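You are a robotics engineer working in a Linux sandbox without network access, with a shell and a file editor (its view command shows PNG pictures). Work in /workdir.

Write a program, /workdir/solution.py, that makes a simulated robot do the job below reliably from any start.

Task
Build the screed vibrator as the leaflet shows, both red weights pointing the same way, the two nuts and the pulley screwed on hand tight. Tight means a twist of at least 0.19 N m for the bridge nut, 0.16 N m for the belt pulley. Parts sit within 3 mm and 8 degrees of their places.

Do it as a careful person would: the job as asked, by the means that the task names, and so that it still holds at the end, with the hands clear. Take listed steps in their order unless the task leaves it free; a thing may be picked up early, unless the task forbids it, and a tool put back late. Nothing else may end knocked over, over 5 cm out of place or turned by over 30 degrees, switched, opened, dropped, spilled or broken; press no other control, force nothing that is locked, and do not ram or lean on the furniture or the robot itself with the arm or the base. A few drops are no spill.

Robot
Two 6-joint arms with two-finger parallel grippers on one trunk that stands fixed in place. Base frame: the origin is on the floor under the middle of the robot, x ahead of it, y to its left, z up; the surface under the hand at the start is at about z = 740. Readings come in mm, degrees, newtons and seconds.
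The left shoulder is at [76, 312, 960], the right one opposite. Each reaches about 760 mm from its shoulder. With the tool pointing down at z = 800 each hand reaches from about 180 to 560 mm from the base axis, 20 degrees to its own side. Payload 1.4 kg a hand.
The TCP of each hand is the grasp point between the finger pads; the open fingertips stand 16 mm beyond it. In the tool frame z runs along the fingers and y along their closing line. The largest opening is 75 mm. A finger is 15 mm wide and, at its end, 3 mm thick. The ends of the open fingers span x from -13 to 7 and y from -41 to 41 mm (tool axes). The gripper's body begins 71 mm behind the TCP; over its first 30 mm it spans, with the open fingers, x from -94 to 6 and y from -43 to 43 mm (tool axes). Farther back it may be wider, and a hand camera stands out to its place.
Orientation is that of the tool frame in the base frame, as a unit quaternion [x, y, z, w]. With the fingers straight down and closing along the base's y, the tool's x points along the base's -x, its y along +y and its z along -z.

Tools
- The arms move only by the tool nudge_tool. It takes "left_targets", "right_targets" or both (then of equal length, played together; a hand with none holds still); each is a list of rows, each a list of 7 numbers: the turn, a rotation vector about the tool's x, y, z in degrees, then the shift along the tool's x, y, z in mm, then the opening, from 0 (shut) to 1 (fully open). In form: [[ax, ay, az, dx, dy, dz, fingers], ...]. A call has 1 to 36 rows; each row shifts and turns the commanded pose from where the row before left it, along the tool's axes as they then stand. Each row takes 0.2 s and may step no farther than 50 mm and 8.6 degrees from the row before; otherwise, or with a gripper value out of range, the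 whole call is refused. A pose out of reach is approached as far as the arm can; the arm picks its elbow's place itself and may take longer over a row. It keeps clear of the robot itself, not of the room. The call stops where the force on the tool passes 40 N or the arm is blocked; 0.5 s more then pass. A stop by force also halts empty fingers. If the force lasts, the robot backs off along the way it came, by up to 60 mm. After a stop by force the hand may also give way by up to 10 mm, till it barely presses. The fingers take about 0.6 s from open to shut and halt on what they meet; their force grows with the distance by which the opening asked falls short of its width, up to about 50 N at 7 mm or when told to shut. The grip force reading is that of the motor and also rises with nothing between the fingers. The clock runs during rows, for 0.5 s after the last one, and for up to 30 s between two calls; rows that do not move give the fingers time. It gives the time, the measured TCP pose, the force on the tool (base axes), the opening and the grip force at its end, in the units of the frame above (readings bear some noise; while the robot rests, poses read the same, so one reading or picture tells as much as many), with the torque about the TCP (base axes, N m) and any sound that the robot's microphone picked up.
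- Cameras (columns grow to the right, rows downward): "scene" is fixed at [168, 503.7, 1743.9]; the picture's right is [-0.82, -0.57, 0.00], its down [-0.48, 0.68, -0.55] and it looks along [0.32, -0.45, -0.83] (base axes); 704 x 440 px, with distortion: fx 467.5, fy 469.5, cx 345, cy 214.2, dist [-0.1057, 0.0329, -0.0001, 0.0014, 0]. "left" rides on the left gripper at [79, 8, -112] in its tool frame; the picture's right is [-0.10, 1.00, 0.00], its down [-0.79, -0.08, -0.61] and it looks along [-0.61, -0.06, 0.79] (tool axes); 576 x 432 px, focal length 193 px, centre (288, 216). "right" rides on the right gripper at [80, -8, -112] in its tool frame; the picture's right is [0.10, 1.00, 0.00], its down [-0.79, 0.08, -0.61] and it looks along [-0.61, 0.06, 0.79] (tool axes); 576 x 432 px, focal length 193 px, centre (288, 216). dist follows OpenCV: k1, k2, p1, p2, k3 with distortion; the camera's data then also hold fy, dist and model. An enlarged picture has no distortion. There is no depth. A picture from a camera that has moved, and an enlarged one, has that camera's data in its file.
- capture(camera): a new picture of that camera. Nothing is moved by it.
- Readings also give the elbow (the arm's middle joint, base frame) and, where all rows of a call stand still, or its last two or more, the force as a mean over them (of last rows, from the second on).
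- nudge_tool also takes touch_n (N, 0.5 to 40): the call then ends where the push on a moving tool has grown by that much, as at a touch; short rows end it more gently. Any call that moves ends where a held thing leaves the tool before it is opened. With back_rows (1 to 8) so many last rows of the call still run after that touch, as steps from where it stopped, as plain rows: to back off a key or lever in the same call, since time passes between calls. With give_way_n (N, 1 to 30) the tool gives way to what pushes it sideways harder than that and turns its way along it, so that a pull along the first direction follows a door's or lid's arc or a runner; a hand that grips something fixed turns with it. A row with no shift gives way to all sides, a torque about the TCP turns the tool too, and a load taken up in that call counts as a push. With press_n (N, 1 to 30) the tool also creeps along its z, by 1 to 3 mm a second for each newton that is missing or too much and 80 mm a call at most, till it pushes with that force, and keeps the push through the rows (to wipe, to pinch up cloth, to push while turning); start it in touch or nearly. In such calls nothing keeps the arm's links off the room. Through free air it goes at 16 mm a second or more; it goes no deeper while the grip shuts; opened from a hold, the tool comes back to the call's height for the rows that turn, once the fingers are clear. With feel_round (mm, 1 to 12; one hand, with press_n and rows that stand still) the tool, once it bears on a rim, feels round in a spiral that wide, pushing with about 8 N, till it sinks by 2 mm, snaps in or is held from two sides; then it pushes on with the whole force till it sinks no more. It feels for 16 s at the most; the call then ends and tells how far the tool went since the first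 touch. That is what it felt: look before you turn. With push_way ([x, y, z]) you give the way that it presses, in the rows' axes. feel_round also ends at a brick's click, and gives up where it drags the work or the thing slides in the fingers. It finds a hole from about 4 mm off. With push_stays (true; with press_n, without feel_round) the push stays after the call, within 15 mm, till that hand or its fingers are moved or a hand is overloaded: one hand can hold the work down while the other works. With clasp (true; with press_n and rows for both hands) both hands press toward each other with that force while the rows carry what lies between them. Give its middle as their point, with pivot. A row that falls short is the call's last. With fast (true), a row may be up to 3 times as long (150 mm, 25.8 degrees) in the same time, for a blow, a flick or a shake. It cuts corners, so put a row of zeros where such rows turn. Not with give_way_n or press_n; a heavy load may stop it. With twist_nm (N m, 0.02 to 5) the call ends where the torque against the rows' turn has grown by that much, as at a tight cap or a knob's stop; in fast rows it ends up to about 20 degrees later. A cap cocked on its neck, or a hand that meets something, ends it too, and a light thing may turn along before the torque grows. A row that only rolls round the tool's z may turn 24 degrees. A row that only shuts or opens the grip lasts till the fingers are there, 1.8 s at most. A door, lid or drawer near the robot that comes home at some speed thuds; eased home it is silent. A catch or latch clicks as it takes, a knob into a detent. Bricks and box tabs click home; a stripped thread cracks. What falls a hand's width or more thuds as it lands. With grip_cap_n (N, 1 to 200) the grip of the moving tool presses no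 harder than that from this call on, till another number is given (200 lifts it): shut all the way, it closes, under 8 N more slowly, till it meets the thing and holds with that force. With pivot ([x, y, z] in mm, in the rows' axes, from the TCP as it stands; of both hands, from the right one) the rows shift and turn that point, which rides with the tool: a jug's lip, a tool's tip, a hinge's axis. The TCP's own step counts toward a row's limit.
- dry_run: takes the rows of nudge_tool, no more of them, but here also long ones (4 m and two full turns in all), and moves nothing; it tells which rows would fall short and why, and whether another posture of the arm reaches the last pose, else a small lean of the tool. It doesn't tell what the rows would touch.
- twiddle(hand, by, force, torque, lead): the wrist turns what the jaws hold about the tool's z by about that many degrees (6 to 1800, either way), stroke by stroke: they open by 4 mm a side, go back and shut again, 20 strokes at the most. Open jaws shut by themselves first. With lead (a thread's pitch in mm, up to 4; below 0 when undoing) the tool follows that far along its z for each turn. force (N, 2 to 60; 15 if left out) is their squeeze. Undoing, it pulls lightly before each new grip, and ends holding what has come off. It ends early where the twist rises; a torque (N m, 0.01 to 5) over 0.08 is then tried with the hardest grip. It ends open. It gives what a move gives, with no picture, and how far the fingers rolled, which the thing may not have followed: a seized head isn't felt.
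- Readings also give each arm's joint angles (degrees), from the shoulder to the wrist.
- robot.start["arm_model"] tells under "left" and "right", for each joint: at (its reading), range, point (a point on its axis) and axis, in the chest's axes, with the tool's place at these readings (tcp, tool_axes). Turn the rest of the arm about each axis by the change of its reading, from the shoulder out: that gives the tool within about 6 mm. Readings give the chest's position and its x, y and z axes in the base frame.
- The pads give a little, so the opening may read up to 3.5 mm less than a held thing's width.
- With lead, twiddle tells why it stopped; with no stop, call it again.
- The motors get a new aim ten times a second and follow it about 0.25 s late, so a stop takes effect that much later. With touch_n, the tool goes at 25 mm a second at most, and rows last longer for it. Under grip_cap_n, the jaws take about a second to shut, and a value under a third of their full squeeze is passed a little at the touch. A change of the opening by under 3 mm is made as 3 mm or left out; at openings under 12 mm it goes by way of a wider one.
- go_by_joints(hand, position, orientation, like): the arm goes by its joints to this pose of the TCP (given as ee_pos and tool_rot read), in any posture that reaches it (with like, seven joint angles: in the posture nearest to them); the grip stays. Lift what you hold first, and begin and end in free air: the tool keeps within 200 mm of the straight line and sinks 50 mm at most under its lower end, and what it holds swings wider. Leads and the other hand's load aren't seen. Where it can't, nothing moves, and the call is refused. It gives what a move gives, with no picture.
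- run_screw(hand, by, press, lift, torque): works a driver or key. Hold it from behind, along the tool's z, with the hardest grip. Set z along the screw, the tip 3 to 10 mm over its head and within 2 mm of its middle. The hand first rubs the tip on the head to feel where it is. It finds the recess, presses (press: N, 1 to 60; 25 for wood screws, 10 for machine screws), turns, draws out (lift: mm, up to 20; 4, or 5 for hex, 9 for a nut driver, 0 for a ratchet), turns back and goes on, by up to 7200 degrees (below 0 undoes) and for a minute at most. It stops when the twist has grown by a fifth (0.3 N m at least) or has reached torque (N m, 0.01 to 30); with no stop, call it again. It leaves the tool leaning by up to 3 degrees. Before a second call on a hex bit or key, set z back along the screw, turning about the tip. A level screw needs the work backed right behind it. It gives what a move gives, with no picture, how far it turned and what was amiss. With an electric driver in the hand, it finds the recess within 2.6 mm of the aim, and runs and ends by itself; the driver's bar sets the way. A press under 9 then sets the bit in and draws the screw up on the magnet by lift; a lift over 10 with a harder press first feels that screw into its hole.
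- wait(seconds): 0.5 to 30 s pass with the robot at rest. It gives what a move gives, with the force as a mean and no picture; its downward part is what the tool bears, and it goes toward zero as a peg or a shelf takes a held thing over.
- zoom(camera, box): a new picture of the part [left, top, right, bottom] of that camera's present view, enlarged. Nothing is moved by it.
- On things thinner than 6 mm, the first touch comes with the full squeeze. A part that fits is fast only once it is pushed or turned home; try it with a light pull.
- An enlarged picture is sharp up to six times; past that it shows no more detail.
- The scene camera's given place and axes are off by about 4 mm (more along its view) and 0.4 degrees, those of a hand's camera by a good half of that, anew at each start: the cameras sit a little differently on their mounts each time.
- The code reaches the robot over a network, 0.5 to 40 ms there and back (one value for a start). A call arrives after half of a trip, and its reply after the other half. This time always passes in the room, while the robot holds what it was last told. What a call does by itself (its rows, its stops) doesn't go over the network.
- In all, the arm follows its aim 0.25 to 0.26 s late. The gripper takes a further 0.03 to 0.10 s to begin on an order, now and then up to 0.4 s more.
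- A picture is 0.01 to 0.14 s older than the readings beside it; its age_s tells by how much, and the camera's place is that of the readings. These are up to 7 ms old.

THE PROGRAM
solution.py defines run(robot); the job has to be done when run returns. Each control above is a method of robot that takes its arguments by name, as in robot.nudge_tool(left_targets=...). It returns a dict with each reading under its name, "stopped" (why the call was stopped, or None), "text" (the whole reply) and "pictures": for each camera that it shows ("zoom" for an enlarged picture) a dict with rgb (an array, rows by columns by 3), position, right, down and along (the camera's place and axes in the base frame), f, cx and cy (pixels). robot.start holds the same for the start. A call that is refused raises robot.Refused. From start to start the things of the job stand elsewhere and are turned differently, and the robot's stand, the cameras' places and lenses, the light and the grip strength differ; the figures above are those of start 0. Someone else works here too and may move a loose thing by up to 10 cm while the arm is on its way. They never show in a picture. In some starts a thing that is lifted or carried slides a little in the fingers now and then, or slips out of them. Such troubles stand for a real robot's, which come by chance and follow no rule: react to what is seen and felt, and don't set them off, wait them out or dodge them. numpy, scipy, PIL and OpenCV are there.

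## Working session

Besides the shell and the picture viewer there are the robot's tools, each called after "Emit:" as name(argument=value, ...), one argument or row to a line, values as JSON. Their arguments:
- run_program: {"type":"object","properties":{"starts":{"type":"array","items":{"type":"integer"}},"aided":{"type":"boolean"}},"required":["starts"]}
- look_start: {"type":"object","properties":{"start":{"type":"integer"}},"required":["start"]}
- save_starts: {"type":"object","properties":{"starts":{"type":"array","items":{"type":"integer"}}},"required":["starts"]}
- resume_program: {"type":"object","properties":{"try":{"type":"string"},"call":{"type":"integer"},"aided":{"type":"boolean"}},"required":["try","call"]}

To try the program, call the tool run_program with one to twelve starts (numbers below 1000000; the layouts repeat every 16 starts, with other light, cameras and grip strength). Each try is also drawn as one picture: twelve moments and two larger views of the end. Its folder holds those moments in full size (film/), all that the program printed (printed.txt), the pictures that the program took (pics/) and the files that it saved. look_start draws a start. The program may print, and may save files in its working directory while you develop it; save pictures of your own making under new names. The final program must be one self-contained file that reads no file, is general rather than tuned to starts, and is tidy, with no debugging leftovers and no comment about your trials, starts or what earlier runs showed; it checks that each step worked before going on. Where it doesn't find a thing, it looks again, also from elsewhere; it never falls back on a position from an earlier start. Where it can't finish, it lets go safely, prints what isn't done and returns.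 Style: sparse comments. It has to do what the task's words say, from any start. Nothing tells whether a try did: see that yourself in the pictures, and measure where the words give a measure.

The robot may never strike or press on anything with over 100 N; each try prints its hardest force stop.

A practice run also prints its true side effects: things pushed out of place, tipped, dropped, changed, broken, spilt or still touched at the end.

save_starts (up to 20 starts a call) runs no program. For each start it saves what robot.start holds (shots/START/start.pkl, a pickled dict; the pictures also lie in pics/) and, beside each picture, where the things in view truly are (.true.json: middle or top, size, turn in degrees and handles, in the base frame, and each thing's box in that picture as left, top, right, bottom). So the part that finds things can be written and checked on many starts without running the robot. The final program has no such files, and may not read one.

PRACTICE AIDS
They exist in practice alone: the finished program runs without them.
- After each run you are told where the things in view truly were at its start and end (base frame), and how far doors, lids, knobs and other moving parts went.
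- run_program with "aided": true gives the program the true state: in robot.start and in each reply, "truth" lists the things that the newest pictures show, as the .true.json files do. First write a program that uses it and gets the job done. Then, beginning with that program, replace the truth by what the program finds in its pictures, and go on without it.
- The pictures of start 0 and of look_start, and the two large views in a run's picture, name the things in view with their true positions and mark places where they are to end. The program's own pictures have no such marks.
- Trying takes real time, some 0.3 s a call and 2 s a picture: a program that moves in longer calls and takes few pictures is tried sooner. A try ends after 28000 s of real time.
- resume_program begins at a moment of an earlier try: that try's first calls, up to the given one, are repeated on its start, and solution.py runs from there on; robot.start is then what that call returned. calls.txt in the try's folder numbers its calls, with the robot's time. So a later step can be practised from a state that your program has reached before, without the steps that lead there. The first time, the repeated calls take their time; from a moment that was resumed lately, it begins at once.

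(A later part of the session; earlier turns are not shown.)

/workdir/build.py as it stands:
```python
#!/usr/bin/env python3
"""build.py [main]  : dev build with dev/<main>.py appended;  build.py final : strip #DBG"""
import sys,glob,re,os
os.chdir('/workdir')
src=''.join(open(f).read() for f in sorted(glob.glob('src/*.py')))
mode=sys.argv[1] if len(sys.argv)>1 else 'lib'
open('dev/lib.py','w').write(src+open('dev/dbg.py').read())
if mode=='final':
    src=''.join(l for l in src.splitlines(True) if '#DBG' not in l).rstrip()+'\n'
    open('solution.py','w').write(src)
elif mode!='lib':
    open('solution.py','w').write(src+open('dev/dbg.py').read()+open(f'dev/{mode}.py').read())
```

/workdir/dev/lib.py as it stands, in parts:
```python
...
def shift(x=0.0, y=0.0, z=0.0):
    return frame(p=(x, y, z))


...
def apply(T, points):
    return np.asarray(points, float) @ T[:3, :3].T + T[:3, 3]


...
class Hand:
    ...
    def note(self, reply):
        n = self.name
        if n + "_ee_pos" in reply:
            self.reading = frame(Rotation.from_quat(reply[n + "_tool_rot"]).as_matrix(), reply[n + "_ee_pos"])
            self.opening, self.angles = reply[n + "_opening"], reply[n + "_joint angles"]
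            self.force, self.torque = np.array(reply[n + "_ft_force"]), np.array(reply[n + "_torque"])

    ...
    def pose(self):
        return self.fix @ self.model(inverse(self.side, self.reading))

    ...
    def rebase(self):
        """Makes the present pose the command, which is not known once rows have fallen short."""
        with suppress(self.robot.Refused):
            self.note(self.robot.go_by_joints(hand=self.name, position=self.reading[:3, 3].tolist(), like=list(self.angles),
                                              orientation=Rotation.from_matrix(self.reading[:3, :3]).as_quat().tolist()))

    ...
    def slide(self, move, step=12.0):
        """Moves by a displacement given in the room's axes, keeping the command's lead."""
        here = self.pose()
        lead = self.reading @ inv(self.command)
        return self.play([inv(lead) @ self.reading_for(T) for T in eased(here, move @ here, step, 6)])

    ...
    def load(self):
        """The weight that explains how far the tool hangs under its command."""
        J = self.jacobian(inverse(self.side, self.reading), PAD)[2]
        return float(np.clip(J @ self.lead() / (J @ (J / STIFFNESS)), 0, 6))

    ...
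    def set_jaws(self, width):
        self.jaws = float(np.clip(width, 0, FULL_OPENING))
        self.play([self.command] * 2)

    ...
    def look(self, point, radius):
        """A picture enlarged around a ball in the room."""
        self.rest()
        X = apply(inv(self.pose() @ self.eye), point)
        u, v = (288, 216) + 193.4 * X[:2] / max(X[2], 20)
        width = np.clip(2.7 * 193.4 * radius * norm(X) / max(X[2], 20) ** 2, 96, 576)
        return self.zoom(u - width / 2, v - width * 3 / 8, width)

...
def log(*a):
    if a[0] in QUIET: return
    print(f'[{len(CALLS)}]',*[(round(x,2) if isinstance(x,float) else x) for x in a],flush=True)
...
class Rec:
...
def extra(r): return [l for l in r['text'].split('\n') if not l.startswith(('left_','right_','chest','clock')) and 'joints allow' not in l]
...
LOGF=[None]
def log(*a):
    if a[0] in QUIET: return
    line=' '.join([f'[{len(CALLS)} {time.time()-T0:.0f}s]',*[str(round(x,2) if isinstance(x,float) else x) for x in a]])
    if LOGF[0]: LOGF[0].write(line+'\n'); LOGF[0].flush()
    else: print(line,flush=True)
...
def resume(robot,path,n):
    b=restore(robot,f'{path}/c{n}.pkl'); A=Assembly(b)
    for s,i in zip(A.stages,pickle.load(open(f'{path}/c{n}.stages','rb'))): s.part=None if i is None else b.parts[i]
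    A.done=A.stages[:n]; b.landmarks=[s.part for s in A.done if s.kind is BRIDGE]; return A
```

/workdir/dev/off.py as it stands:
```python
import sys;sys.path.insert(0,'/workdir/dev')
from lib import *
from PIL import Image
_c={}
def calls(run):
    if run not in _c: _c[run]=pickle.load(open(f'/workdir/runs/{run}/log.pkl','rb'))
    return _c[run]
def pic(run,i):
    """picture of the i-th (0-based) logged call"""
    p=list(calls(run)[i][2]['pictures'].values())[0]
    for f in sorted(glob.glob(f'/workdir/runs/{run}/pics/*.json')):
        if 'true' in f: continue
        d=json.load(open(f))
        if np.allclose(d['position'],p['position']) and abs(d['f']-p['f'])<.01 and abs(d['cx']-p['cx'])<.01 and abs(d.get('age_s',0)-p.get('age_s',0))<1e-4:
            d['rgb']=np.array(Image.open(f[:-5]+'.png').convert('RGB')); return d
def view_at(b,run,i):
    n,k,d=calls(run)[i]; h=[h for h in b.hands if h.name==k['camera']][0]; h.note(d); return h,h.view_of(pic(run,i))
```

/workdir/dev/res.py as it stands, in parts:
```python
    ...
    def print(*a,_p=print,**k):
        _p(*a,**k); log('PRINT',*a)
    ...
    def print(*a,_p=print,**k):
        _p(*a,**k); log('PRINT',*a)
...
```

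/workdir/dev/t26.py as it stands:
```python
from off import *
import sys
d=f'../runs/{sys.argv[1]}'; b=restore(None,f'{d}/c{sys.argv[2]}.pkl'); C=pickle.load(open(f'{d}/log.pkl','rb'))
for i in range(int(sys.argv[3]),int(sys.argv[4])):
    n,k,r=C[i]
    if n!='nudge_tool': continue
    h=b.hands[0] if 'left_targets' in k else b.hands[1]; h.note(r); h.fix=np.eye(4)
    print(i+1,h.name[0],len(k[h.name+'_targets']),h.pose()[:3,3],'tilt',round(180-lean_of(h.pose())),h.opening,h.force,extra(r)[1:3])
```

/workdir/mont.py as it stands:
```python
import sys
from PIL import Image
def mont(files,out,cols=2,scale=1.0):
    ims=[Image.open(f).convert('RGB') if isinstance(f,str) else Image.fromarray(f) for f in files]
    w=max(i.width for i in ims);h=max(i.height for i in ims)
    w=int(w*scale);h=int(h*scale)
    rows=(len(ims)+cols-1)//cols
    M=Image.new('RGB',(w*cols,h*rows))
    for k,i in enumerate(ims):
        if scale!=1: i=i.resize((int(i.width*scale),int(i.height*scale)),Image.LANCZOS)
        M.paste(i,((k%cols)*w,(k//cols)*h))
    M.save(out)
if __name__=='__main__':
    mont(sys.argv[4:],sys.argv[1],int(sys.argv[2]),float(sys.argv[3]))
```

```bash
cd /workdir && grep -E "gauge|press|shaft|sink|DONE" runs/063_start107/log.txt | cut -c1-150; for f in runs/05[1346]_start*/log.txt; do grep "sink shaft" $f | tail -1 | cut -d' ' -f5- | cut -c1-70; done | awk '{print $1,$2}' | sort | uniq -c
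```

```text
[5 234s] gauge shaft 0.87 1.0 [ 0.05 -0.37  1.38] [ 0.12 -0.23 -1.13]
[17 254s] press 20 [ -1.87   0.85 116.06] [-1.9  0.9 18.9]
[18 256s] press 8.0 [ -0.45   0.79 119.07] [-2.5  0.8  7.3]
[19 259s] press 0 [  0.22   0.81 120.85] [-2.   0.5 -1.5]
[23 262s] gauge shaft 0.86 1.0 [ 0.38 -0.43 -1.24] [-0.01 -0.   -0.49]
[23 262s] DONE 2 shaft
[55 291s] shaft 0.81 0.65 [-0.44  0.34 -0.29] [ 0.18  0.27 -0.06] top [0.   0.04] yaw 35.02
[77 330s] sink lower weight 0 4 [-0.1   1.32 -0.28] [0.17 0.84 0.14] [0.05 0.09 0.09]
[83 338s] shaft 0.84 0.74 [ 0.   -0.   -0.11] [ 0.01 -0.08  0.  ] top [-0.13 -0.03] yaw 35.02
[84 338s] gauge lower weight 0.73 0.66 [ 0.08 -1.03  1.73] [ 1.19 -0.23  0.41]
[84 338s] DONE 3 lower weight
[119 372s] shaft 0.8 0.77 [ 0.   -0.   -0.05] [ 0. -0.  0.] top [-0.   -0.01] yaw 35.02
[144 420s] sink spacer 0 4 [ 0.7  -0.6  -0.68] [ 0.88 -0.21  0.06] [ 0.16 -0.59 -0.1 ]
[150 429s] shaft 0.85 0.67 [ 0.   -0.   -0.08] [ 0.03 -0.02  0.  ] top [-0.03 -0.05] yaw 35.02
[151 430s] gauge spacer 0.71 0.76 [-0.02 -0.08  0.35] [ 0.56 -0.8   0.  ]
[151 430s] DONE 4 spacer
[254 543s] shaft 0.83 0.42 [ 0.    0.   -0.04] [0.08 0.04 0.  ] top [ 0.07 -0.14] yaw 35.02
[278 579s] sink upper weight 0 4 [-0.15  1.03 -0.65] [0.26 0.7  0.01] [ 0.47  0.03 -0.04]
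[284 587s] shaft 0.89 0.46 [ 0.   -0.   -0.03] [ 0.   -0.07  0.  ] top [-0.12 -0.  ] yaw 35.02
[285 588s] gauge upper weight 0.67 0.81 [ 0.11 -0.55  1.28] [ 1.54 -0.14 -0.04]
[285 588s] DONE 5 upper weight
      6 -6 15.0
     38 0 4
      4 6 20.5
```

```bash
cd /workdir && f=runs/056_start97/log.txt; sed -n '/DONE 3 /,/DONE 4 /p' $f | grep -E "PRINT|plan|blob|sight|clutter|put down|stopped" | cut -c1-140 | awk 'NR<40 || /PRINT|plan|spacer/' | head -70; echo; sed -n '/DONE 8 /,/DONE 9 /p' $f | grep -E "PRINT|plan|stroke|gauge|sink|stopped" | cut -c1-130 | head -70
```

```text
[372 562s] plan spacer [694.35 -54.86] right drag 16.1 gap 0 tilt 38.0 to [ 694.35 -174.86] 0.0
[376 568s] sight spacer 13 0.73 1.0 [1.25 0.67 0.37]
[387 575s] sight spacer 6 0.74 0.76 [-0.38  0.73  0.12]
[399 592s] sight spacer 40 0.24 0.18 [ 14.19 -30.75  -6.19]
[399 593s] plan spacer [ 690.63 -180.6 ] right move 45.1 gap 7.0 tilt 42.0 to [ 390. -125.] 0.0
[426 629s] sight spacer 13 0.02 1.0 [  0.9  -13.29  -4.1 ]
[439 643s] sight spacer 40 0.28 1.0 [30.85 -0.77 11.82]
[439 643s] PRINT spacer: the spacer is not where it was
[462 675s] blob [ 748.23 -403.86  749.91] 26.24 block 0.37
[473 694s] blob [772.82   4.   749.91] 18.84 block 0.3
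[577 851s] blob [546.92 118.39 749.91] 45.31 nut 0.26
[578 855s] blob [576.82  89.11 749.91] 16.95 spacer 0.26
[595 879s] blob [ 400.15 -275.8   749.91] 34.59 nut 0.31
[596 883s] blob [ 592.36 -301.62  749.91] 33.74 shaft 0.12
[597 887s] blob [ 467.55 -306.34  749.91] 21.37 block 0.19
[609 902s] clutter 24
[617 917s] blob [771.22  11.33 749.91] 25.11 block 0.34
[630 941s] blob [ 398.21 -176.4   749.91] 99.47 shaft 0.29
[640 955s] blob [ 649.68 -119.99  749.91] 17.51 block 0.27
[641 959s] blob [652.28 -43.18 749.91] 19.95 shaft 0.26
[642 961s] blob [ 743.89 -400.48  749.91] 12.45 nut 0.28
[654 979s] blob [ 654.65 -488.12  749.91] 53.22 spacer 0.24
[655 982s] blob [ 743.04 -407.18  749.91] 12.95 shaft 0.27
[671 1001s] blob [ 247.08 -571.72  749.91] 42.47 shaft 0.23
[671 1001s] clutter 24
[711 1060s] blob [ 664.39 -202.92  749.91] 26.37 block 0.18
[712 1063s] blob [ 671.34 -135.89  749.91] 9.29 nut 0.21
[719 1072s] blob [ 409.33 -227.1   749.91] 87.49 shaft 0.3
[723 1079s] blob [ 400.89 -469.42  749.91] 137.42 spacer 0.36
[736 1095s] blob [ 600.06 -606.63  749.91] 17.5 nut 0.19
[744 1106s] clutter 24
[764 1139s] blob [ 384.83 -118.78  749.91] 129.51 spacer 0.32
[784 1164s] blob [592.44  13.61 749.91] 30.71 shaft 0.27
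[805 1194s] blob [ 672.31 -394.94  749.91] 58.01 shaft 0.27
[826 1219s] blob [ 473.98 -366.42  749.91] 40.5 spacer 0.21
[832 1231s] blob [ 377.16 -370.35  749.91] 23.78 nut 0.29
[833 1235s] blob [ 597.88 -379.14  749.91] 27.17 shaft 0.1
[840 1249s] blob [ 281.77 -537.96  749.91] 42.52 shaft 0.32
[857 1271s] blob [ 478.02 -748.92  749.91] 55.84 block 0.24
[857 1271s] PRINT spacer: not found: spacer
[885 1315s] blob [ 655.35 -386.66  749.91] 23.73 spacer 0.88
[886 1322s] plan spacer [ 659.57 -392.63] right fit 17.17 gap 7.0 tilt 36.0 to [ 566.63 -122.08] 0.0
[890 1326s] sight spacer 13 0.75 1.0 [-2.36 -0.71 -1.06]
[904 1334s] sight spacer 6 0.74 1.0 [ 0.03  1.96 -0.23]
[975 1426s] PRINT c4 975

[1701 2499s] plan nut [571.84 377.1 ] left move 38.79 gap 7.0 tilt 22.0 to [315.   0.] 0.0
[1759 2554s] plan nut [313.9    0.65] right fit 8.68 gap 7.0 tilt 36.0 to [571.77 -50.17] 60
[1821 2619s] sink second nut 0 4 [ 0.84  0.87 13.  ] [ 1.59  1.89 14.07] [ 0.65 -1.06  0.49]
[1824 2630s] sink second nut 3 9.5 [ 1.59  1.89 14.07] [ 1.37  2.03 13.95] [ 0.5  -1.77  3.44]
[1827 2640s] sink second nut -6 15.0 [ 1.37  2.03 13.95] [ 1.75  1.4  13.99] [ 0.73 -1.51  0.52]
[1830 2649s] sink second nut 6 18.0 [ 1.75  1.4  13.99] [ 0.72  1.94 13.91] [ 0.73 -2.12  4.43]
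[1833 2660s] sink second nut -6 18.0 [ 0.72  1.94 13.91] [ 0.65 -0.27 11.73] [ 0.36 -2.16  1.11]
[1835 2665s] stroke second nut 60 59.2 False torque 0.07 [-1.7 -1.3  2.5] 23.0
[1840 2670s] gauge second nut 0.92 1.0 [ 0.03 -0.27 11.31] [0.1  0.24 0.07]
[1848 2676s] gauge second nut 0.92 1.0 [ 0.    0.19 11.24] [-0.32 -0.1   0.36]
[1850 2680s] stroke second nut 62.17 60.67 False torque 0.08 [-9.9 -6.3 -0.1] 23.0
[1865 2692s] gauge second nut 0.9 1.0 [ 0.09  0.88 11.15] [ 0.28 -0.34 -0.82]
[1867 2697s] stroke second nut 61.99 60.66 False torque 0.07 [-4.5 -2.5 -0.9] 23.0
[1873 2702s] gauge second nut 0.93 1.0 [-0.33  0.1  10.68] [ 0.3  -0.11  0.9 ]
[1877 2708s] stroke second nut 60.33 58.86 False torque 0.05 [-1.3 -1.   1. ] 23.1
[1886 2716s] gauge second nut 0.88 1.0 [-0.94 -0.3  10.53] [ 0.16  0.4  -0.75]
[1888 2720s] stroke second nut 62.56 61.08 False torque 0.09 [-2.9 -2.2 -0.3] 22.8
[1894 2725s] gauge second nut 0.94 1.0 [ 0.02 -0.48 10.06] [-0.01  0.43  1.21]
[1898 2730s] stroke second nut 60.83 59.58 False torque 0.07 [3.8 2.3 3. ] 23.0
[1905 2736s] gauge second nut 0.87 1.0 [ 0.76 -0.59  9.94] [-0.38  0.02 -1.39]
[1907 2742s] stroke second nut 62.63 61.63 False torque 0.05 [ 2.9  0.8 -0.1] 22.8
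[1917 2750s] gauge second nut 0.96 1.0 [0.48 0.02 9.41] [-0.23 -0.22  1.62]
[1922 2756s] stroke second nut 59.15 57.95 False torque 0.1 [2.4 0.6 0.8] 23.0
[1932 2765s] gauge second nut 0.88 1.0 [-0.46 -0.46  8.75] [-0.2  -0.3  -0.65]
[1934 2770s] stroke second nut 63.08 61.68 False torque 0.21 [-9.5 -7.1  0.5] 23.0
[1950 2786s] gauge second nut 0.94 1.0 [-0.38  0.51  8.79] [ 0.45 -0.18  0.6 ]
[1952 2791s] stroke second nut 60.83 59.49 False torque 0.03 [3.  1.6 2.6] 23.0
[1958 2796s] gauge second nut 0.91 1.0 [-0.94 -0.29  8.71] [ 0.31  0.25 -0.32]
[1960 2802s] stroke second nut 61.56 60.3 False torque 0.09 [1.2 0.1 0.1] 23.0
[1966 2807s] gauge second nut 0.9 1.0 [ 0.03 -0.51  8.26] [0.15 0.37 0.01]
[1970 2812s] stroke second nut 61.13 59.46 False torque 0.08 [0.6 0.8 1.4] 23.0
[1976 2818s] gauge second nut 0.89 1.0 [0.29 0.35 7.6 ] [-0.19  0.26 -0.37]
[1978 2823s] stroke second nut 61.59 60.16 False torque 0.11 [-0.4  0.5 -0.5] 23.0
[1985 2830s] gauge second nut 0.93 1.0 [0.93 0.35 7.58] [-0.37 -0.34  0.08]
[1987 2833s] stroke second nut 60.77 59.36 False torque 0.06 [-0.4 -0.4  0.5] 23.0
[1996 2840s] gauge second nut 0.9 1.0 [-0.26  0.38  7.05] [-0.06 -0.42 -0.24]
[2000 2847s] stroke second nut 62.03 60.36 False torque 0.08 [1.6 0.2 1.1] 23.0
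[2006 2852s] gauge second nut 0.88 1.0 [ 0.07 -0.41  6.31] [ 0.31 -0.24  0.18]
[2012 2859s] stroke second nut 61.2 59.71 False torque 0.09 [-3.  -1.6  0.8] 23.0
[2018 2865s] gauge second nut 0.91 1.0 [-0.49 -0.43  6.38] [ 0.38  0.28 -0.6 ]
[2020 2869s] stroke second nut 61.5 60.07 False torque 0.08 [-2.7 -1.6  0.2] 23.0
[2026 2875s] gauge second nut 0.89 1.0 [0.26 0.09 5.82] [0.09 0.33 0.37]
[2028 2878s] stroke second nut 61.08 59.91 False torque 0.04 [-3.9 -1.8  1. ] 23.0
[2035 2884s] gauge second nut 0.89 1.0 [ 0.53 -0.    5.76] [-0.31  0.36 -0.29]
[2037 2888s] stroke second nut 61.35 60.08 False torque 0.05 [-0.8 -1.3  0.9] 23.0
[2044 2894s] gauge second nut 0.87 1.0 [0.94 0.34 5.69] [-0.38 -0.22  0.45]
[2046 2898s] stroke second nut 61.42 60.16 False torque 0.06 [1.8 1.2 2.6] 23.0
[2056 2906s] gauge second nut 0.87 1.0 [-0.08  0.53  5.16] [-0.16 -0.48  0.08]
[2058 2911s] stroke second nut 61.58 60.38 False torque 0.04 [1.  0.2 0.2] 23.0
[2064 2917s] gauge second nut 0.82 1.0 [-0.08 -0.49  4.5 ] [ 0.19 -0.45 -0.12]
[2071 2926s] stroke second nut 60.99 59.5 False torque 0.06 [2.6 2.2 2.4] 23.0
[2077 2931s] gauge second nut 0.86 1.0 [-0.49 -0.3   4.49] [ 0.39  0.12 -0.05]
[2081 2937s] stroke second nut 61.62 60.53 False torque -0.01 [8.3 5.  1. ] 23.0
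[2091 2946s] gauge second nut 0.83 1.0 [0.32 0.06 4.  ] [0.34 0.32 0.13]
[2097 2954s] stroke second nut 61.03 59.48 False torque 0.09 [1.6 2.1 1.2] 23.0
[2103 2966s] gauge second nut 0.79 1.0 [ 0.8  -0.57  4.08] [-0.34  0.21 -0.68]
[2107 2972s] stroke second nut 60.92 59.69 False torque 0.11 [-0.3 -1.1  0. ] 23.0
[2117 2981s] gauge second nut 0.83 1.0 [0.02 0.18 3.4 ] [-0.52  0.08  1.07]
[2119 2985s] stroke second nut 61.25 59.89 False torque 0.04 [2.4 1.3 0.8] 23.0
[2131 2996s] gauge second nut 0.82 1.0 [0.1  0.44 3.42] [-0.37 -0.37 -0.54]
[2133 3000s] stroke second nut 62.67 61.5 False torque 0.07 [-1.5 -1.5  0.3] 22.8
[2140 3006s] gauge second nut 0.82 1.0 [-0.29  0.16  3.  ] [ 0.16 -0.53  0.8 ]
[2144 3012s] stroke second nut 60.69 59.42 False torque 0.17 [-10.   -6.5   0.1] 23.0
[2156 3023s] gauge second nut 0.82 1.0 [-0.52  0.06  2.83] [ 0.53 -0.17 -0.89]
[2158 3028s] stroke second nut 61.61 60.56 False torque 0.06 [-2.1 -2.9  0.1] 23.0
[2171 3040s] gauge second nut 0.81 1.0 [-0.56 -0.9   2.82] [0.37 0.39 0.29]
[2176 3048s] stroke second nut 59.99 58.63 False torque 0.05 [0.8 0.7 1.2] 23.0
[2182 3054s] gauge second nut 0.78 1.0 [ 0.33 -0.14  2.34] [ 0.08  0.7  -0.05]
[2190 3062s] stroke second nut 61.65 60.36 False torque 0.1 [-6.  -3.8  0.6] 23.0
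[2199 3069s] gauge second nut 0.85 1.0 [0.95 0.1  2.33] [-0.73  0.34  0.17]
```

```bash
cd /workdir && f=runs/056_start102/log.txt; sed -n '/DONE 6 /,/DONE 7 /p' $f | grep -E "PRINT|plan|blob|sight|grip err|put down|stopped|held|REACH" | cut -c1-140 | head -50; echo;  f=runs/056_start99/log.txt; sed -n '/DONE 0 /,/DONE 1 /p' $f | grep -E "PRINT|plan|sink|held|gauge|stopped|aim" | cut -c1-150 | head -60; f=runs/056_start101/log.txt; sed -n '/DONE 5 /,/DONE 6 /p' $f | grep -E "PRINT|plan|blob|sight" | cut -c1-150
```

```text
[657 1004s] plan bridge [ 672.76 -372.32] right fit 7.76 gap 7.0 tilt 36.0 to [ 526.42 -106.29] 0.0
[660 1008s] sight bridge 13 0.86 1.0 [1.91 0.21 0.53]
[660 1008s] PRINT bridge: there is no room to take the bridge
[670 1015s] plan bridge [ 672.76 -372.32] right move 45.31 gap 7.0 tilt 36.0 to [ 440. -350.] 0.0
[673 1017s] sight bridge 13 0.81 1.0 [ 0.58 -1.32  0.21]
[686 1026s] sight bridge 6 0.84 0.96 [0.8  1.82 0.58]
[689 1028s] stopped right stopped in row 4 (right hand): the arm was blocked; the commanded pose is now the measured one
[692 1030s] REACH ['right hand out of reach, approached as far as the arm can: row 2 (row 2: joint 3 at its end (1 is at the shoulder); shor
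[692 1030s] stopped right out of reach
[696 1033s] REACH ['right hand out of reach, approached as far as the arm can: row 1 (row 1: joint 3 at its end (1 is at the shoulder); shor
[696 1033s] stopped right out of reach
[699 1035s] grip error [4.61 3.17 1.47] [-0.41 -4.83  1.2 ]
[699 1035s] PRINT bridge: the fingers did not get around the bridge
[708 1042s] plan bridge [ 672.76 -372.32] right move 40.84 gap 7.0 tilt 42.0 to [ 440. -350.] 0.0
[711 1045s] sight bridge 13 0.74 1.0 [1.45 1.74 0.96]
[722 1054s] stopped right stopped in row 5 (right hand): the arm was blocked; the commanded pose is now the measured one
[725 1055s] sight bridge 6 0.76 0.88 [-0.02 -1.59 -0.46]
[726 1056s] REACH ['right hand out of reach, approached as far as the arm can: row 1 (row 1: joint 3 at its end (1 is at the shoulder); shor
[726 1056s] stopped right out of reach
[729 1059s] REACH ['right hand out of reach, approached as far as the arm can: row 1 (row 1: joint 3 at its end (1 is at the shoulder); shor
[729 1059s] stopped right out of reach
[732 1061s] REACH ['right hand out of reach, approached as far as the arm can: row 1 (row 1: joint 3 at its end (1 is at the shoulder); shor
[732 1061s] stopped right out of reach
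[734 1063s] grip error [-27.09   3.16 -14.09] [-1.91 -3.08 -1.84]
[734 1063s] PRINT bridge: the fingers did not get around the bridge
[746 1074s] plan bridge [ 672.76 -372.32] right move 40.36 gap 7.0 tilt 48.0 to [ 415. -325.] 0.0
[749 1077s] sight bridge 13 0.97 0.99 [1.77 0.7  0.61]
[761 1084s] sight bridge 6 0.88 1.0 [-0.08 -0.55  0.45]
[769 1089s] grip error [0.77 0.02 0.38] [ 0.05 -0.01 -0.  ]
[777 1100s] held bridge 0.74 0.99 [-0.14  0.03 -0.26] [0.58 1.01 0.17] 53.4
[780 1105s] held bridge 0.7 1.0 [-28.16   0.07  -4.4 ] [-0.06 -8.53  0.09] 53.4
[790 1121s] put down bridge [ 425.71 -326.07  739.13] -179.87
[791 1122s] plan bridge [ 425.71 -326.07] right fit 24.36 gap 7.0 tilt 22.0 to [ 526.42 -106.29] 0.0
[794 1125s] sight bridge 13 0.96 1.0 [ 0.27 -0.26 -0.92]
[802 1130s] sight bridge 6 0.86 0.98 [-0.17 -1.22 -0.21]
[808 1135s] grip error [0.24 0.32 0.24] [-0.32 -0.16  0.09]
[811 1139s] stopped right stopped in row 6 (right hand): the held thing left the tool; the commanded pose is now the measured one
[811 1139s] PRINT bridge: the bridge slipped out
[820 1149s] blob [ 392.86 -326.69  749.13] 108.17 bridge 0.96
[820 1149s] plan bridge [ 414.95 -325.83] right fit 22.96 gap 7.0 tilt 29.0 to [ 526.42 -106.29] 0.0
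[823 1153s] sight bridge 13 0.95 0.96 [ 0.22 -0.63 -1.  ]
[826 1156s] sight bridge 6 0.91 1.0 [ 0.14 -0.   -0.23]
[832 1160s] grip error [-0.92  0.44  0.12] [-0.17  0.47 -0.16]
[839 1169s] held bridge 0.89 0.98 [-0.19 -0.17 -0.16] [-0.56  0.04  0.14] 53.4
[843 1177s] held bridge 0.95 0.98 [ 0.04 -0.02  0.15] [ 0.13 -0.12 -0.02] 53.4
[854 1195s] held bridge 0.97 0.98 [-0.01 -0.02  0.05] [ 0.13 -0.02 -0.05] 53.4
[907 1336s] PRINT c7 907

[105 232s] plan bearing [626.83 -75.79] right fit 18.05 gap 7.0 tilt 36.0 to [ 513.1  -106.79] 0.0
[151 272s] held bearing 0.74 0.92 [ 1.43  0.61 -0.92] [ 0.19 -0.33  0.  ] 38.8
[155 278s] held bearing 0.79 0.82 [ 0.25  0.06 -0.08] [-0.12 -0.13  0.  ] 38.8
[158 282s] aim [ 0.07 -1.25  0.27] [ 0.02 -0.08  0.05]
[161 287s] aim [-0.36 -0.29 -0.14] [ 0.07 -0.12  0.21]
[162 287s] held bearing 0.79 0.71 [-0.07 -0.04  0.02] [-0.09  0.02 -0.  ] 38.8
[167 295s] sink lower bearing 0 4 [2.49 1.36 5.29] [2.5  1.38 6.27] [ 0.1  -0.37 -0.06]
[175 305s] held bearing 0.78 0.84 [ 0.24  0.13 -0.11] [ 0.12 -0.08  0.  ] 38.8
[178 309s] aim [-4.06 -4.46 -8.64] [-0.29  0.95  0.1 ]
[182 315s] aim [0.24 0.74 0.4 ] [-0.2  -0.17 -0.02]
[185 319s] aim [ 0.33 -0.77  0.28] [ 0.04  0.21 -0.18]
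[186 319s] held bearing 0.8 0.71 [-0.21 -0.12  0.09] [-0.13  0.03 -0.  ] 38.8
[191 329s] sink lower bearing 0 4 [2.29 1.91 5.03] [2.33 1.66 6.36] [ 0.35 -0.94  0.26]
[201 342s] held bearing 0.77 0.84 [ 0.34  0.18 -0.15] [-0.    0.13 -0.  ] 38.8
[204 345s] aim [-2.27 -3.08 -8.84] [-0.39  0.91  0.14]
[207 350s] aim [-0.79 -0.1   0.21] [ 0.1   0.01 -0.14]
[210 354s] aim [ 0.82 -0.4  -0.46] [-0.19  0.04 -0.16]
[214 360s] aim [1.   0.49 1.04] [-0.02 -0.22 -0.08]
[218 366s] aim [-0.07 -0.03  0.41] [-0.01 -0.12 -0.04]
[219 366s] held bearing 0.76 0.64 [-0.26 -0.16  0.11] [-0.16  0.07  0.  ] 38.8
[224 374s] sink lower bearing 0 4 [2.9  1.27 5.23] [2.59 1.43 6.35] [ 0.27 -0.78  0.22]
[231 384s] PRINT lower bearing: the lower bearing does not go on
[241 399s] held bearing 0.69 0.92 [-0.32 -0.12  0.1 ] [ 0.18  0.07 -0.  ] 38.8
[254 417s] plan bearing [318.47 -19.96] right fit 20.93 gap 7.0 tilt 15.0 to [ 513.1  -106.79] 0.0
[292 446s] held bearing 0.58 0.94 [ 0.19  0.04 -0.08] [ 0.4  -0.36 -0.  ] 38.8
[296 451s] held bearing 0.75 0.94 [ 0.52  0.17 -0.43] [ 0.15 -0.37 -0.03] 38.8
[299 456s] aim [-0.07 -2.19 -2.61] [-0.2   0.2   0.08]
[303 461s] aim [-0.39  0.28  1.  ] [ 0.12 -0.14  0.02]
[304 462s] held bearing 0.67 0.94 [ 0.11  0.   -0.08] [ 0.04 -0.14 -0.  ] 38.8
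[309 470s] sink lower bearing 0 4 [ 0.62 -0.6   3.54] [ 0.38 -0.24  4.02] [-0.08  0.04 -0.1 ]
[315 476s] gauge lower bearing 0.73 1.0 [-0.47 -0.55  4.24] [-0.08  0.77 -0.  ]
[323 483s] aim [-1.59 -3.52 -6.38] [-0.41  0.43  0.26]
[326 486s] aim [-0.32 -0.01 -1.03] [0.31 0.2  0.05]
[335 504s] gauge lower bearing 0.76 1.0 [-0.46 -0.47 -0.26] [-0.19  0.69 -0.  ]
[335 504s] PRINT c1 335
[517 793s] plan bearing [324.83 330.95] left fit 29.7 gap 7.0 tilt 22.0 to [408.04 403.05] 0.0
[521 796s] sight bearing 13 0.82 1.0 [ 5.75 -0.25 -1.42]
[530 803s] sight bearing 6 0.02 1.0 [3.24 5.14 0.17]
[530 803s] PRINT upper bearing: the bearing is not where it was
[535 808s] plan bearing [324.83 330.95] left fit 28.44 gap 7.0 tilt 29.0 to [408.04 403.05] 0.0
[539 811s] sight bearing 13 0.02 1.0 [0.02 8.81 4.57]
[540 811s] sight bearing 40 0.07 1.0 [-16.71  26.84  11.79]
[540 811s] PRINT upper bearing: the bearing is not where it was
[549 820s] blob [250.25 385.07 750.39] 21.23 bearing 0.91
[549 820s] plan bearing [251.32 385.  ] left fit 21.64 gap 7.0 tilt 15.0 to [408.04 403.05] 0.0
[553 826s] sight bearing 13 0.81 1.0 [ 0.6   3.85 -0.53]
[554 826s] sight nut 13 0.99 0.84 [1.44 0.63 0.9 ]
[564 834s] sight bearing 6 0.73 1.0 [-0.2  -0.11 -0.29]
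[638 952s] PRINT c6 638
```

```bash
cd /workdir && f=runs/056_start97/log.txt; awk -F'[][ ]' '$2>=372 && $2<=465' $f | cut -c1-150 | head -70; K=runs/056_start97/k; ls $K | awk -F_ '$1>=372 && $1<=480' | tr '\n' ' '; python3 mont.py v/m.png 3 0.55 $K/0387_sight.jpg $K/0399_sight.jpg $K/0426_sight.jpg $K/0439_sight.jpg $K/0462_around.jpg $K/0630_around.jpg
```

```text
[372 560s] gauge lower weight 1.0 0.64 [0.4  1.08 1.16] [ 3.77 -0.37  0.18]
[372 560s] PRINT c3 372
[372 560s] DONE 3 lower weight
[372 562s] plan spacer [694.35 -54.86] right drag 16.1 gap 0 tilt 38.0 to [ 694.35 -174.86] 0.0
[372 562s] route 220 None 1.0 load 0
[375 567s] orient 0.76 0.37 [ 1.41 -1.11  0.97] [-0.16  0.   -0.11]
[376 568s] sight spacer 13 0.73 1.0 [1.25 0.67 0.37]
[378 569s] swinging 2.32 0.16
[383 572s] swinging 3.28 0.16
[387 575s] sight spacer 6 0.74 0.76 [-0.38  0.73  0.12]
[389 576s] swinging 1.62 0.0
[399 592s] sight spacer 40 0.24 0.18 [ 14.19 -30.75  -6.19]
[399 593s] plan spacer [ 690.63 -180.6 ] right move 45.1 gap 7.0 tilt 42.0 to [ 390. -125.] 0.0
[399 593s] route 175 None 1.0 load 0
[401 601s] swinging 6.25 0.47
[402 602s] swinging 3.48 0.43
[403 604s] swinging 3.04 0.3
[404 605s] swinging 1.84 0.28
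[405 606s] swinging 2.01 0.23
[406 607s] swinging 3.28 0.19
[407 608s] swinging 1.08 0.26
[408 609s] swinging 2.3 0.3
[409 610s] swinging 3.06 0.38
[410 611s] swinging 4.09 0.47
[411 612s] swinging 4.18 0.63
[412 613s] swinging 3.75 0.11
[413 614s] orient 0.76 0.45 [ 0.78  1.49 -0.03] [-0.31  0.06 -0.11]
[414 615s] swinging 1.87 0.11
[415 617s] swinging 3.28 0.2
[416 618s] swinging 2.77 0.36
[417 619s] swinging 2.99 0.36
[418 620s] swinging 3.3 0.28
[419 621s] swinging 1.12 0.15
[420 622s] swinging 1.67 0.38
[421 623s] swinging 1.04 0.16
[422 624s] swinging 1.85 0.24
[423 625s] swinging 1.41 0.22
[424 627s] swinging 0.47 0.23
[425 628s] swinging 1.59 0.11
[426 629s] sight spacer 13 0.02 1.0 [  0.9  -13.29  -4.1 ]
[427 630s] swinging 2.87 0.28
[428 631s] swinging 1.85 0.52
[429 632s] swinging 3.45 0.52
[430 634s] swinging 1.73 0.44
[431 635s] swinging 3.8 0.2
[432 636s] swinging 1.83 0.19
[433 637s] swinging 1.44 0.38
[434 638s] swinging 1.38 0.48
[435 640s] swinging 3.0 0.36
[436 641s] swinging 3.65 0.4
[437 642s] swinging 1.14 0.3
[438 643s] swinging 2.49 0.19
[439 643s] sight spacer 40 0.28 1.0 [30.85 -0.77 11.82]
[439 643s] PRINT spacer: the spacer is not where it was
[444 654s] swinging 0.57 0.11
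[445 655s] route 0 None 1.17 load 0
[447 658s] swinging 1.12 0.16
[448 659s] swinging 1.75 0.11
[449 660s] swinging 2.91 0.44
[450 661s] swinging 5.22 0.43
[451 662s] swinging 4.06 0.22
[452 663s] swinging 1.62 0.22
[453 664s] route 0 None 6.0 load 0
[455 667s] swinging 2.06 0.23
[456 668s] swinging 0.82 0.16
[457 669s] swinging 0.52 0.16
[458 671s] swinging 1.81 0.18
[459 672s] swinging 0.5 0.15
[462 675s] blob [ 748.23 -403.86  749.91] 26.24 block 0.37
[462 676s] route 0 None 6.0 load 0
0372_gauge.jpg 0375_orient.jpg 0376_sight.jpg 0387_sight.jpg 0399_sight.jpg 0413_orient.jpg 0426_sight.jpg 0439_sight.jpg 0453_around.jpg 0462_around.jpg 0462_blob.jpg 0473_around.jpg 0473_blob.jpg 0479_around.jpg 
```

View /workdir/v/m.png

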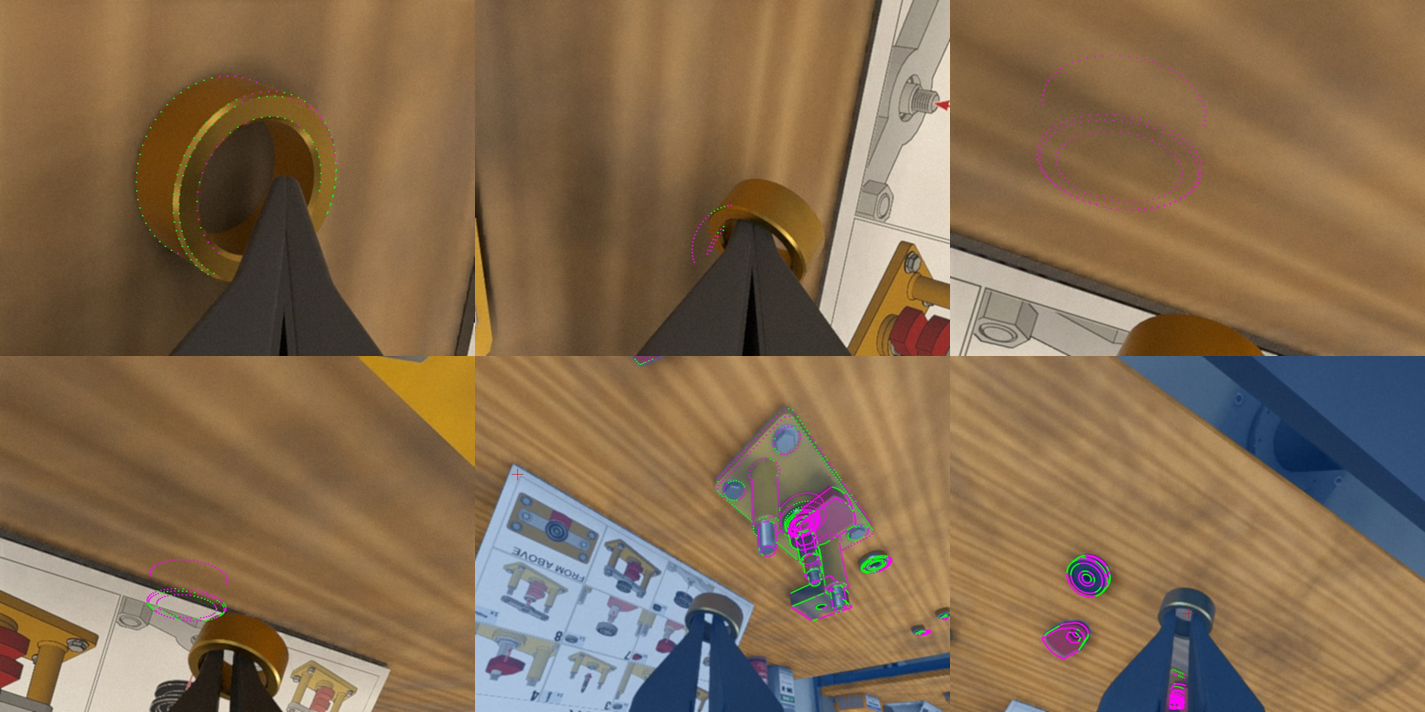

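```bash
cd /workdir && grep -h " drag " runs/05[1346]_start*/log.txt /dev/null -H | cut -c1-150; cd dev; python3 t26.py 056_start97 3 384 402 | cut -c1-170; python3 - <<'E'
from off import *
C=calls('056_start97')
last=None
for i in range(399,890):
    n,k,r=C[i]
    o=r.get('right_opening')
    if n=='nudge_tool' and 'right_targets' in k:
        s=(round(k['right_targets'][-1][6]*75),round(o/5))
        if s!=last: print(i+1,s[0],o,r['right_ee_pos'],r['stopped'],extra(r)[1:3])
        last=s
E
```

```text
runs/051_start42/log.txt:[411 546s] plan weight [ 162.17 -470.47] right drag 12.32 gap 0 tilt 10.0 to [ 200.38 -507.26] 0.0
runs/051_start43/log.txt:[1101 1454s] plan nut [740.09 369.23] left drag 18.31 gap 0 tilt 44.0 to [618.85 439.23] 0.0
runs/051_start45/log.txt:[1067 1454s] plan nut [751.51 345.21] left drag 18.85 gap 0 tilt 50.0 to [645.26 373.68] 0.0
runs/051_start47/log.txt:[429 575s] plan bearing [154.4  458.28] left drag 11.69 gap 0 tilt 10.0 to [194.4  527.56] 0.0
runs/051_start49/log.txt:[392 543s] plan spacer [695.61 -51.44] right drag 13.66 gap 0 tilt 38.0 to [ 695.61 -161.44] 0.0
runs/051_start53/log.txt:[708 901s] plan bridge [530.79 394.96] left drag 21.74 gap 0 tilt 15.0 to [530.79 454.96] 0.0
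runs/051_start54/log.txt:[228 398s] plan weight [ 388.3  -129.69] left drag 23.44 gap 0 tilt 15.0 to [ 353.06 -102.68] 0.0
runs/051_start57/log.txt:[714 929s] plan bridge [ 668.41 -365.33] right drag 21.24 gap 0 tilt 38.0 to [ 648.41 -330.69] 0.0
runs/051_start57/log.txt:[731 945s] plan bridge [ 652.09 -342.13] right drag 22.04 gap 0 tilt 30.0 to [ 641.73 -303.5 ] 0.0
runs/053_start73/log.txt:[629 1175s] plan bridge [ 668.2  -365.21] right drag 21.25 gap 0 tilt 38.0 to [ 648.2  -330.57] 0.0
runs/053_start73/log.txt:[653 1207s] plan bridge [ 652.23 -340.43] right drag 22.04 gap 0 tilt 30.0 to [ 641.88 -301.8 ] 0.0
runs/053_start74/log.txt:[384 753s] plan weight [ 162.3 -471.3] right drag 12.31 gap 0 tilt 10.0 to [ 193.43 -501.03] 0.0
runs/053_start75/log.txt:[980 1822s] plan nut [746.96 369.78] left drag 18.32 gap 0 tilt 44.0 to [625.72 439.78] 0.0
runs/053_start77/log.txt:[958 1984s] plan nut [757.6  346.75] left drag 18.42 gap 0 tilt 50.0 to [647.6  346.75] 0.0
runs/053_start79/log.txt:[507 946s] plan bearing [153.51 456.77] left drag 11.4 gap 0 tilt 10.0 to [193.51 526.05] 0.0
runs/053_start79/log.txt:[545 995s] plan bearing [155.29 459.47] left drag 11.75 gap 0 tilt 10.0 to [211.86 516.04] 0.0
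runs/053_start81/log.txt:[392 807s] plan spacer [695.16 -53.35] right drag 12.6 gap 0 tilt 38.0 to [ 695.16 -133.35] 0.0
runs/053_start81/log.txt:[433 860s] plan spacer [ 697.72 -130.  ] right drag 18.07 gap 0 tilt 30.0 to [ 661.48 -265.23] 0.0
runs/054_start85/log.txt:[548 1102s] plan bridge [531.51 394.37] left drag 21.75 gap 0 tilt 15.0 to [531.51 454.37] 0.0
runs/054_start86/log.txt:[186 400s] plan weight [ 388.24 -129.67] left drag 23.51 gap 0 tilt 15.0 to [ 353.05 -102.67] 0.0
runs/054_start89/log.txt:[631 1210s] plan bridge [ 667.98 -365.91] right drag 21.25 gap 0 tilt 38.0 to [ 647.98 -331.27] 0.0
runs/054_start90/log.txt:[393 735s] plan weight [ 161.98 -471.29] right drag 12.3 gap 0 tilt 10.0 to [ 200.22 -508.06] 0.0
runs/054_start91/log.txt:[1092 2054s] plan nut [747.3  368.59] left drag 18.29 gap 0 tilt 44.0 to [626.06 438.59] 0.0
runs/054_start93/log.txt:[971 1833s] plan nut [758.63 346.47] left drag 18.42 gap 0 tilt 50.0 to [648.63 346.47] 0.0
runs/054_start95/log.txt:[481 848s] plan bearing [154.93 458.07] left drag 11.43 gap 0 tilt 10.0 to [211.5  514.63] 0.0
runs/054_start95/log.txt:[509 891s] plan bearing [159.84 465.16] left drag 17.02 gap 0 tilt 10.0 to [209.34 514.65] 0.0
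runs/056_start101/log.txt:[638 953s] plan bridge [531.47 392.91] left drag 21.44 gap 0 tilt 15.0 to [589.42 377.38] 0.0
runs/056_start102/log.txt:[256 434s] plan weight [ 384.7  -131.45] left drag 23.46 gap 0 tilt 15.0 to [336.18 -84.81] 0.0
runs/056_start105/log.txt:[622 964s] plan bridge [ 668.59 -365.74] right drag 21.24 gap 0 tilt 38.0 to [ 648.59 -331.1 ] 0.0
runs/056_start106/log.txt:[422 630s] plan weight [ 162.49 -470.12] right drag 20.0 gap 0 tilt 36.0 to [ 207.75 -514.  ] 0.0
runs/056_start97/log.txt:[372 562s] plan spacer [694.35 -54.86] right drag 16.1 gap 0 tilt 38.0 to [ 694.35 -174.86] 0.0
385 r 3 [685.65 -57.72 771.82] tilt 38 0.0 [ 0.   0.3 -0.2] []
388 r 3 [687.6  -58.19 777.79] tilt 38 0.0 [12.9  4.8 -3.8] []
391 r 5 [689.42 -56.12 777.75] tilt 39 0.0 [-2.6  0.   1.7] []
392 r 4 [690.42 -55.56 774.45] tilt 39 0.0 [1.2 0.6 0.3] []
393 r 3 [691.05 -57.06 772.75] tilt 39 0.0 [11.7  3.9 -2.5] []
394 r 6 [684.82 -59.9  760.6 ] tilt 37 0.0 [1.8 0.2 5.6] []
395 r 25 [ 684.17 -183.42  754.73] tilt 36 0.0 [1.4 1.3 6. ] []
396 r 6 [ 683.5  -181.38  758.53] tilt 36 0.0 [-6.3 -0.3  2.2] []
397 r 8 [ 679.39 -181.99  788.82] tilt 34 0.0 [ 5.3 -0.7 -2.7] []
400 r 26 [ 684.51 -184.92  803.68] tilt 41 1.9 [ 5.2  0.6 -0.2] []
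400 46 1.9 [687.6, -157.0, 814.3] None []
440 46 3.6 [683.4, -156.2, 804.5] None []
441 13 3.7 [684.5, -157.4, 807.0] None []
446 75 4.1 [595.9, -167.2, 935.2] None []
557 75 7.5 [262.7, -137.4, 993.3] None []
834 75 12.9 [238.5, -486.0, 994.8] None []
859 22 13.3 [357.9, -609.2, 1013.6] None []
863 75 13.4 [593.6, -169.5, 933.7] None []
882 75 74.6 [533.0, -116.2, 975.4] None []
887 46 45.7 [666.9, -366.1, 815.1] None []
```

```bash
cd /workdir && cat > dev/x1.py <<'E'
def run(robot):
    robot=Rec(robot); LOGF[0]=None
    A=resume(robot,'/workdir/runs/056_start97',3); h=A.bench.hands[1]; h.note(robot.start); h.fix=np.eye(4); h.jaws=0
    C=pickle.load(open('/workdir/runs/056_start97/log.pkl','rb'))
    h.command=h.reading; h.rebase()
    def shot(n):
        v=h.look(apply(h.pose(),(0,0,15)),35); cv2.imwrite(f'{n}.png',v.rgb[...,::-1]); print(n,apply(h.pose(),(0,0,15)),h.opening)
    print(np.round(h.pose()[:3,:3],2))
    shot('a')
    h.slide(shift(*(25*h.pose()[:3,:3]@(-0.41,0,-0.91))),4); shot('b')
    h.set_jaws(20); shot('c')
    h.set_jaws(0); shot('d')
E
python3 build.py x1
```

```text
(no output)
```

Emit:
resume_program(
  try="056_start97",
  call=396,
)

```text
start 97: the program ran to its end; ended at 530 s after 14 calls; force stops 0; side effects: none; picture: runs/064_start97/film.png
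truly, at the start (base frame, mm): sealed bearing middle [368.0, -189.0, 746.0], turned -147.0 degrees; vibrator shaft middle [500.0, 295.0, 791.0], turned -40.0 degrees; eccentric weight middle [468.0, -70.0, 749.0], turned -127.0 degrees; brass spacer middle [692.0, -26.0, 746.0], turned 28.0 degrees; eccentric weight middle [542.0, -315.0, 749.0], turned 58.0 degrees; sealed bearing middle [544.0, 69.0, 746.0], turned -29.0 degrees; bearing bridge middle [580.0, -544.0, 747.0], turned -155.0 degrees; bridge nut middle [559.0, 395.0, 746.0], turned 64.0 degrees; bridge nut middle [502.0, 338.0, 746.0], turned 79.0 degrees; belt pulley middle [421.0, -316.0, 750.0], turned -79.0 degrees
truly, at the end (base frame, mm): sealed bearing middle [570.0, -100.0, 765.0], turned -174.0 degrees; vibrator shaft middle [566.0, -100.0, 811.0], turned -151.0 degrees; eccentric weight middle [551.0, -100.0, 786.0], turned -91.0 degrees; brass spacer middle [683.0, -164.0, 746.0], turned -27.0 degrees; eccentric weight middle [542.0, -315.0, 749.0], turned 58.0 degrees; sealed bearing middle [544.0, 69.0, 746.0], turned -29.0 degrees; bridge nut middle [559.0, 395.0, 746.0], turned 64.0 degrees; bridge nut middle [502.0, 338.0, 746.0], turned 79.0 degrees; belt pulley middle [421.0, -316.0, 750.0], turned -79.0 degrees; leaflet middle [855.0, -171.0, 873.0], turned -91.0 degrees; shaft block middle [650.0, 100.0, 755.0], turned -90.0 degrees
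[[-0.1   0.83  0.55]
 [ 0.98 -0.01  0.2 ]
 [ 0.17  0.56 -0.81]]
[2 391s] swinging 0.68 0.15
a [ 691.6  -177.43  746.75] 0.0
[6 396s] swinging 0.71 0.31
b [ 676.41 -191.62  754.08] 0.0
c [ 680.05 -191.17  758.77] 20.1
d [ 677.16 -191.7   757.59] 0.0
```

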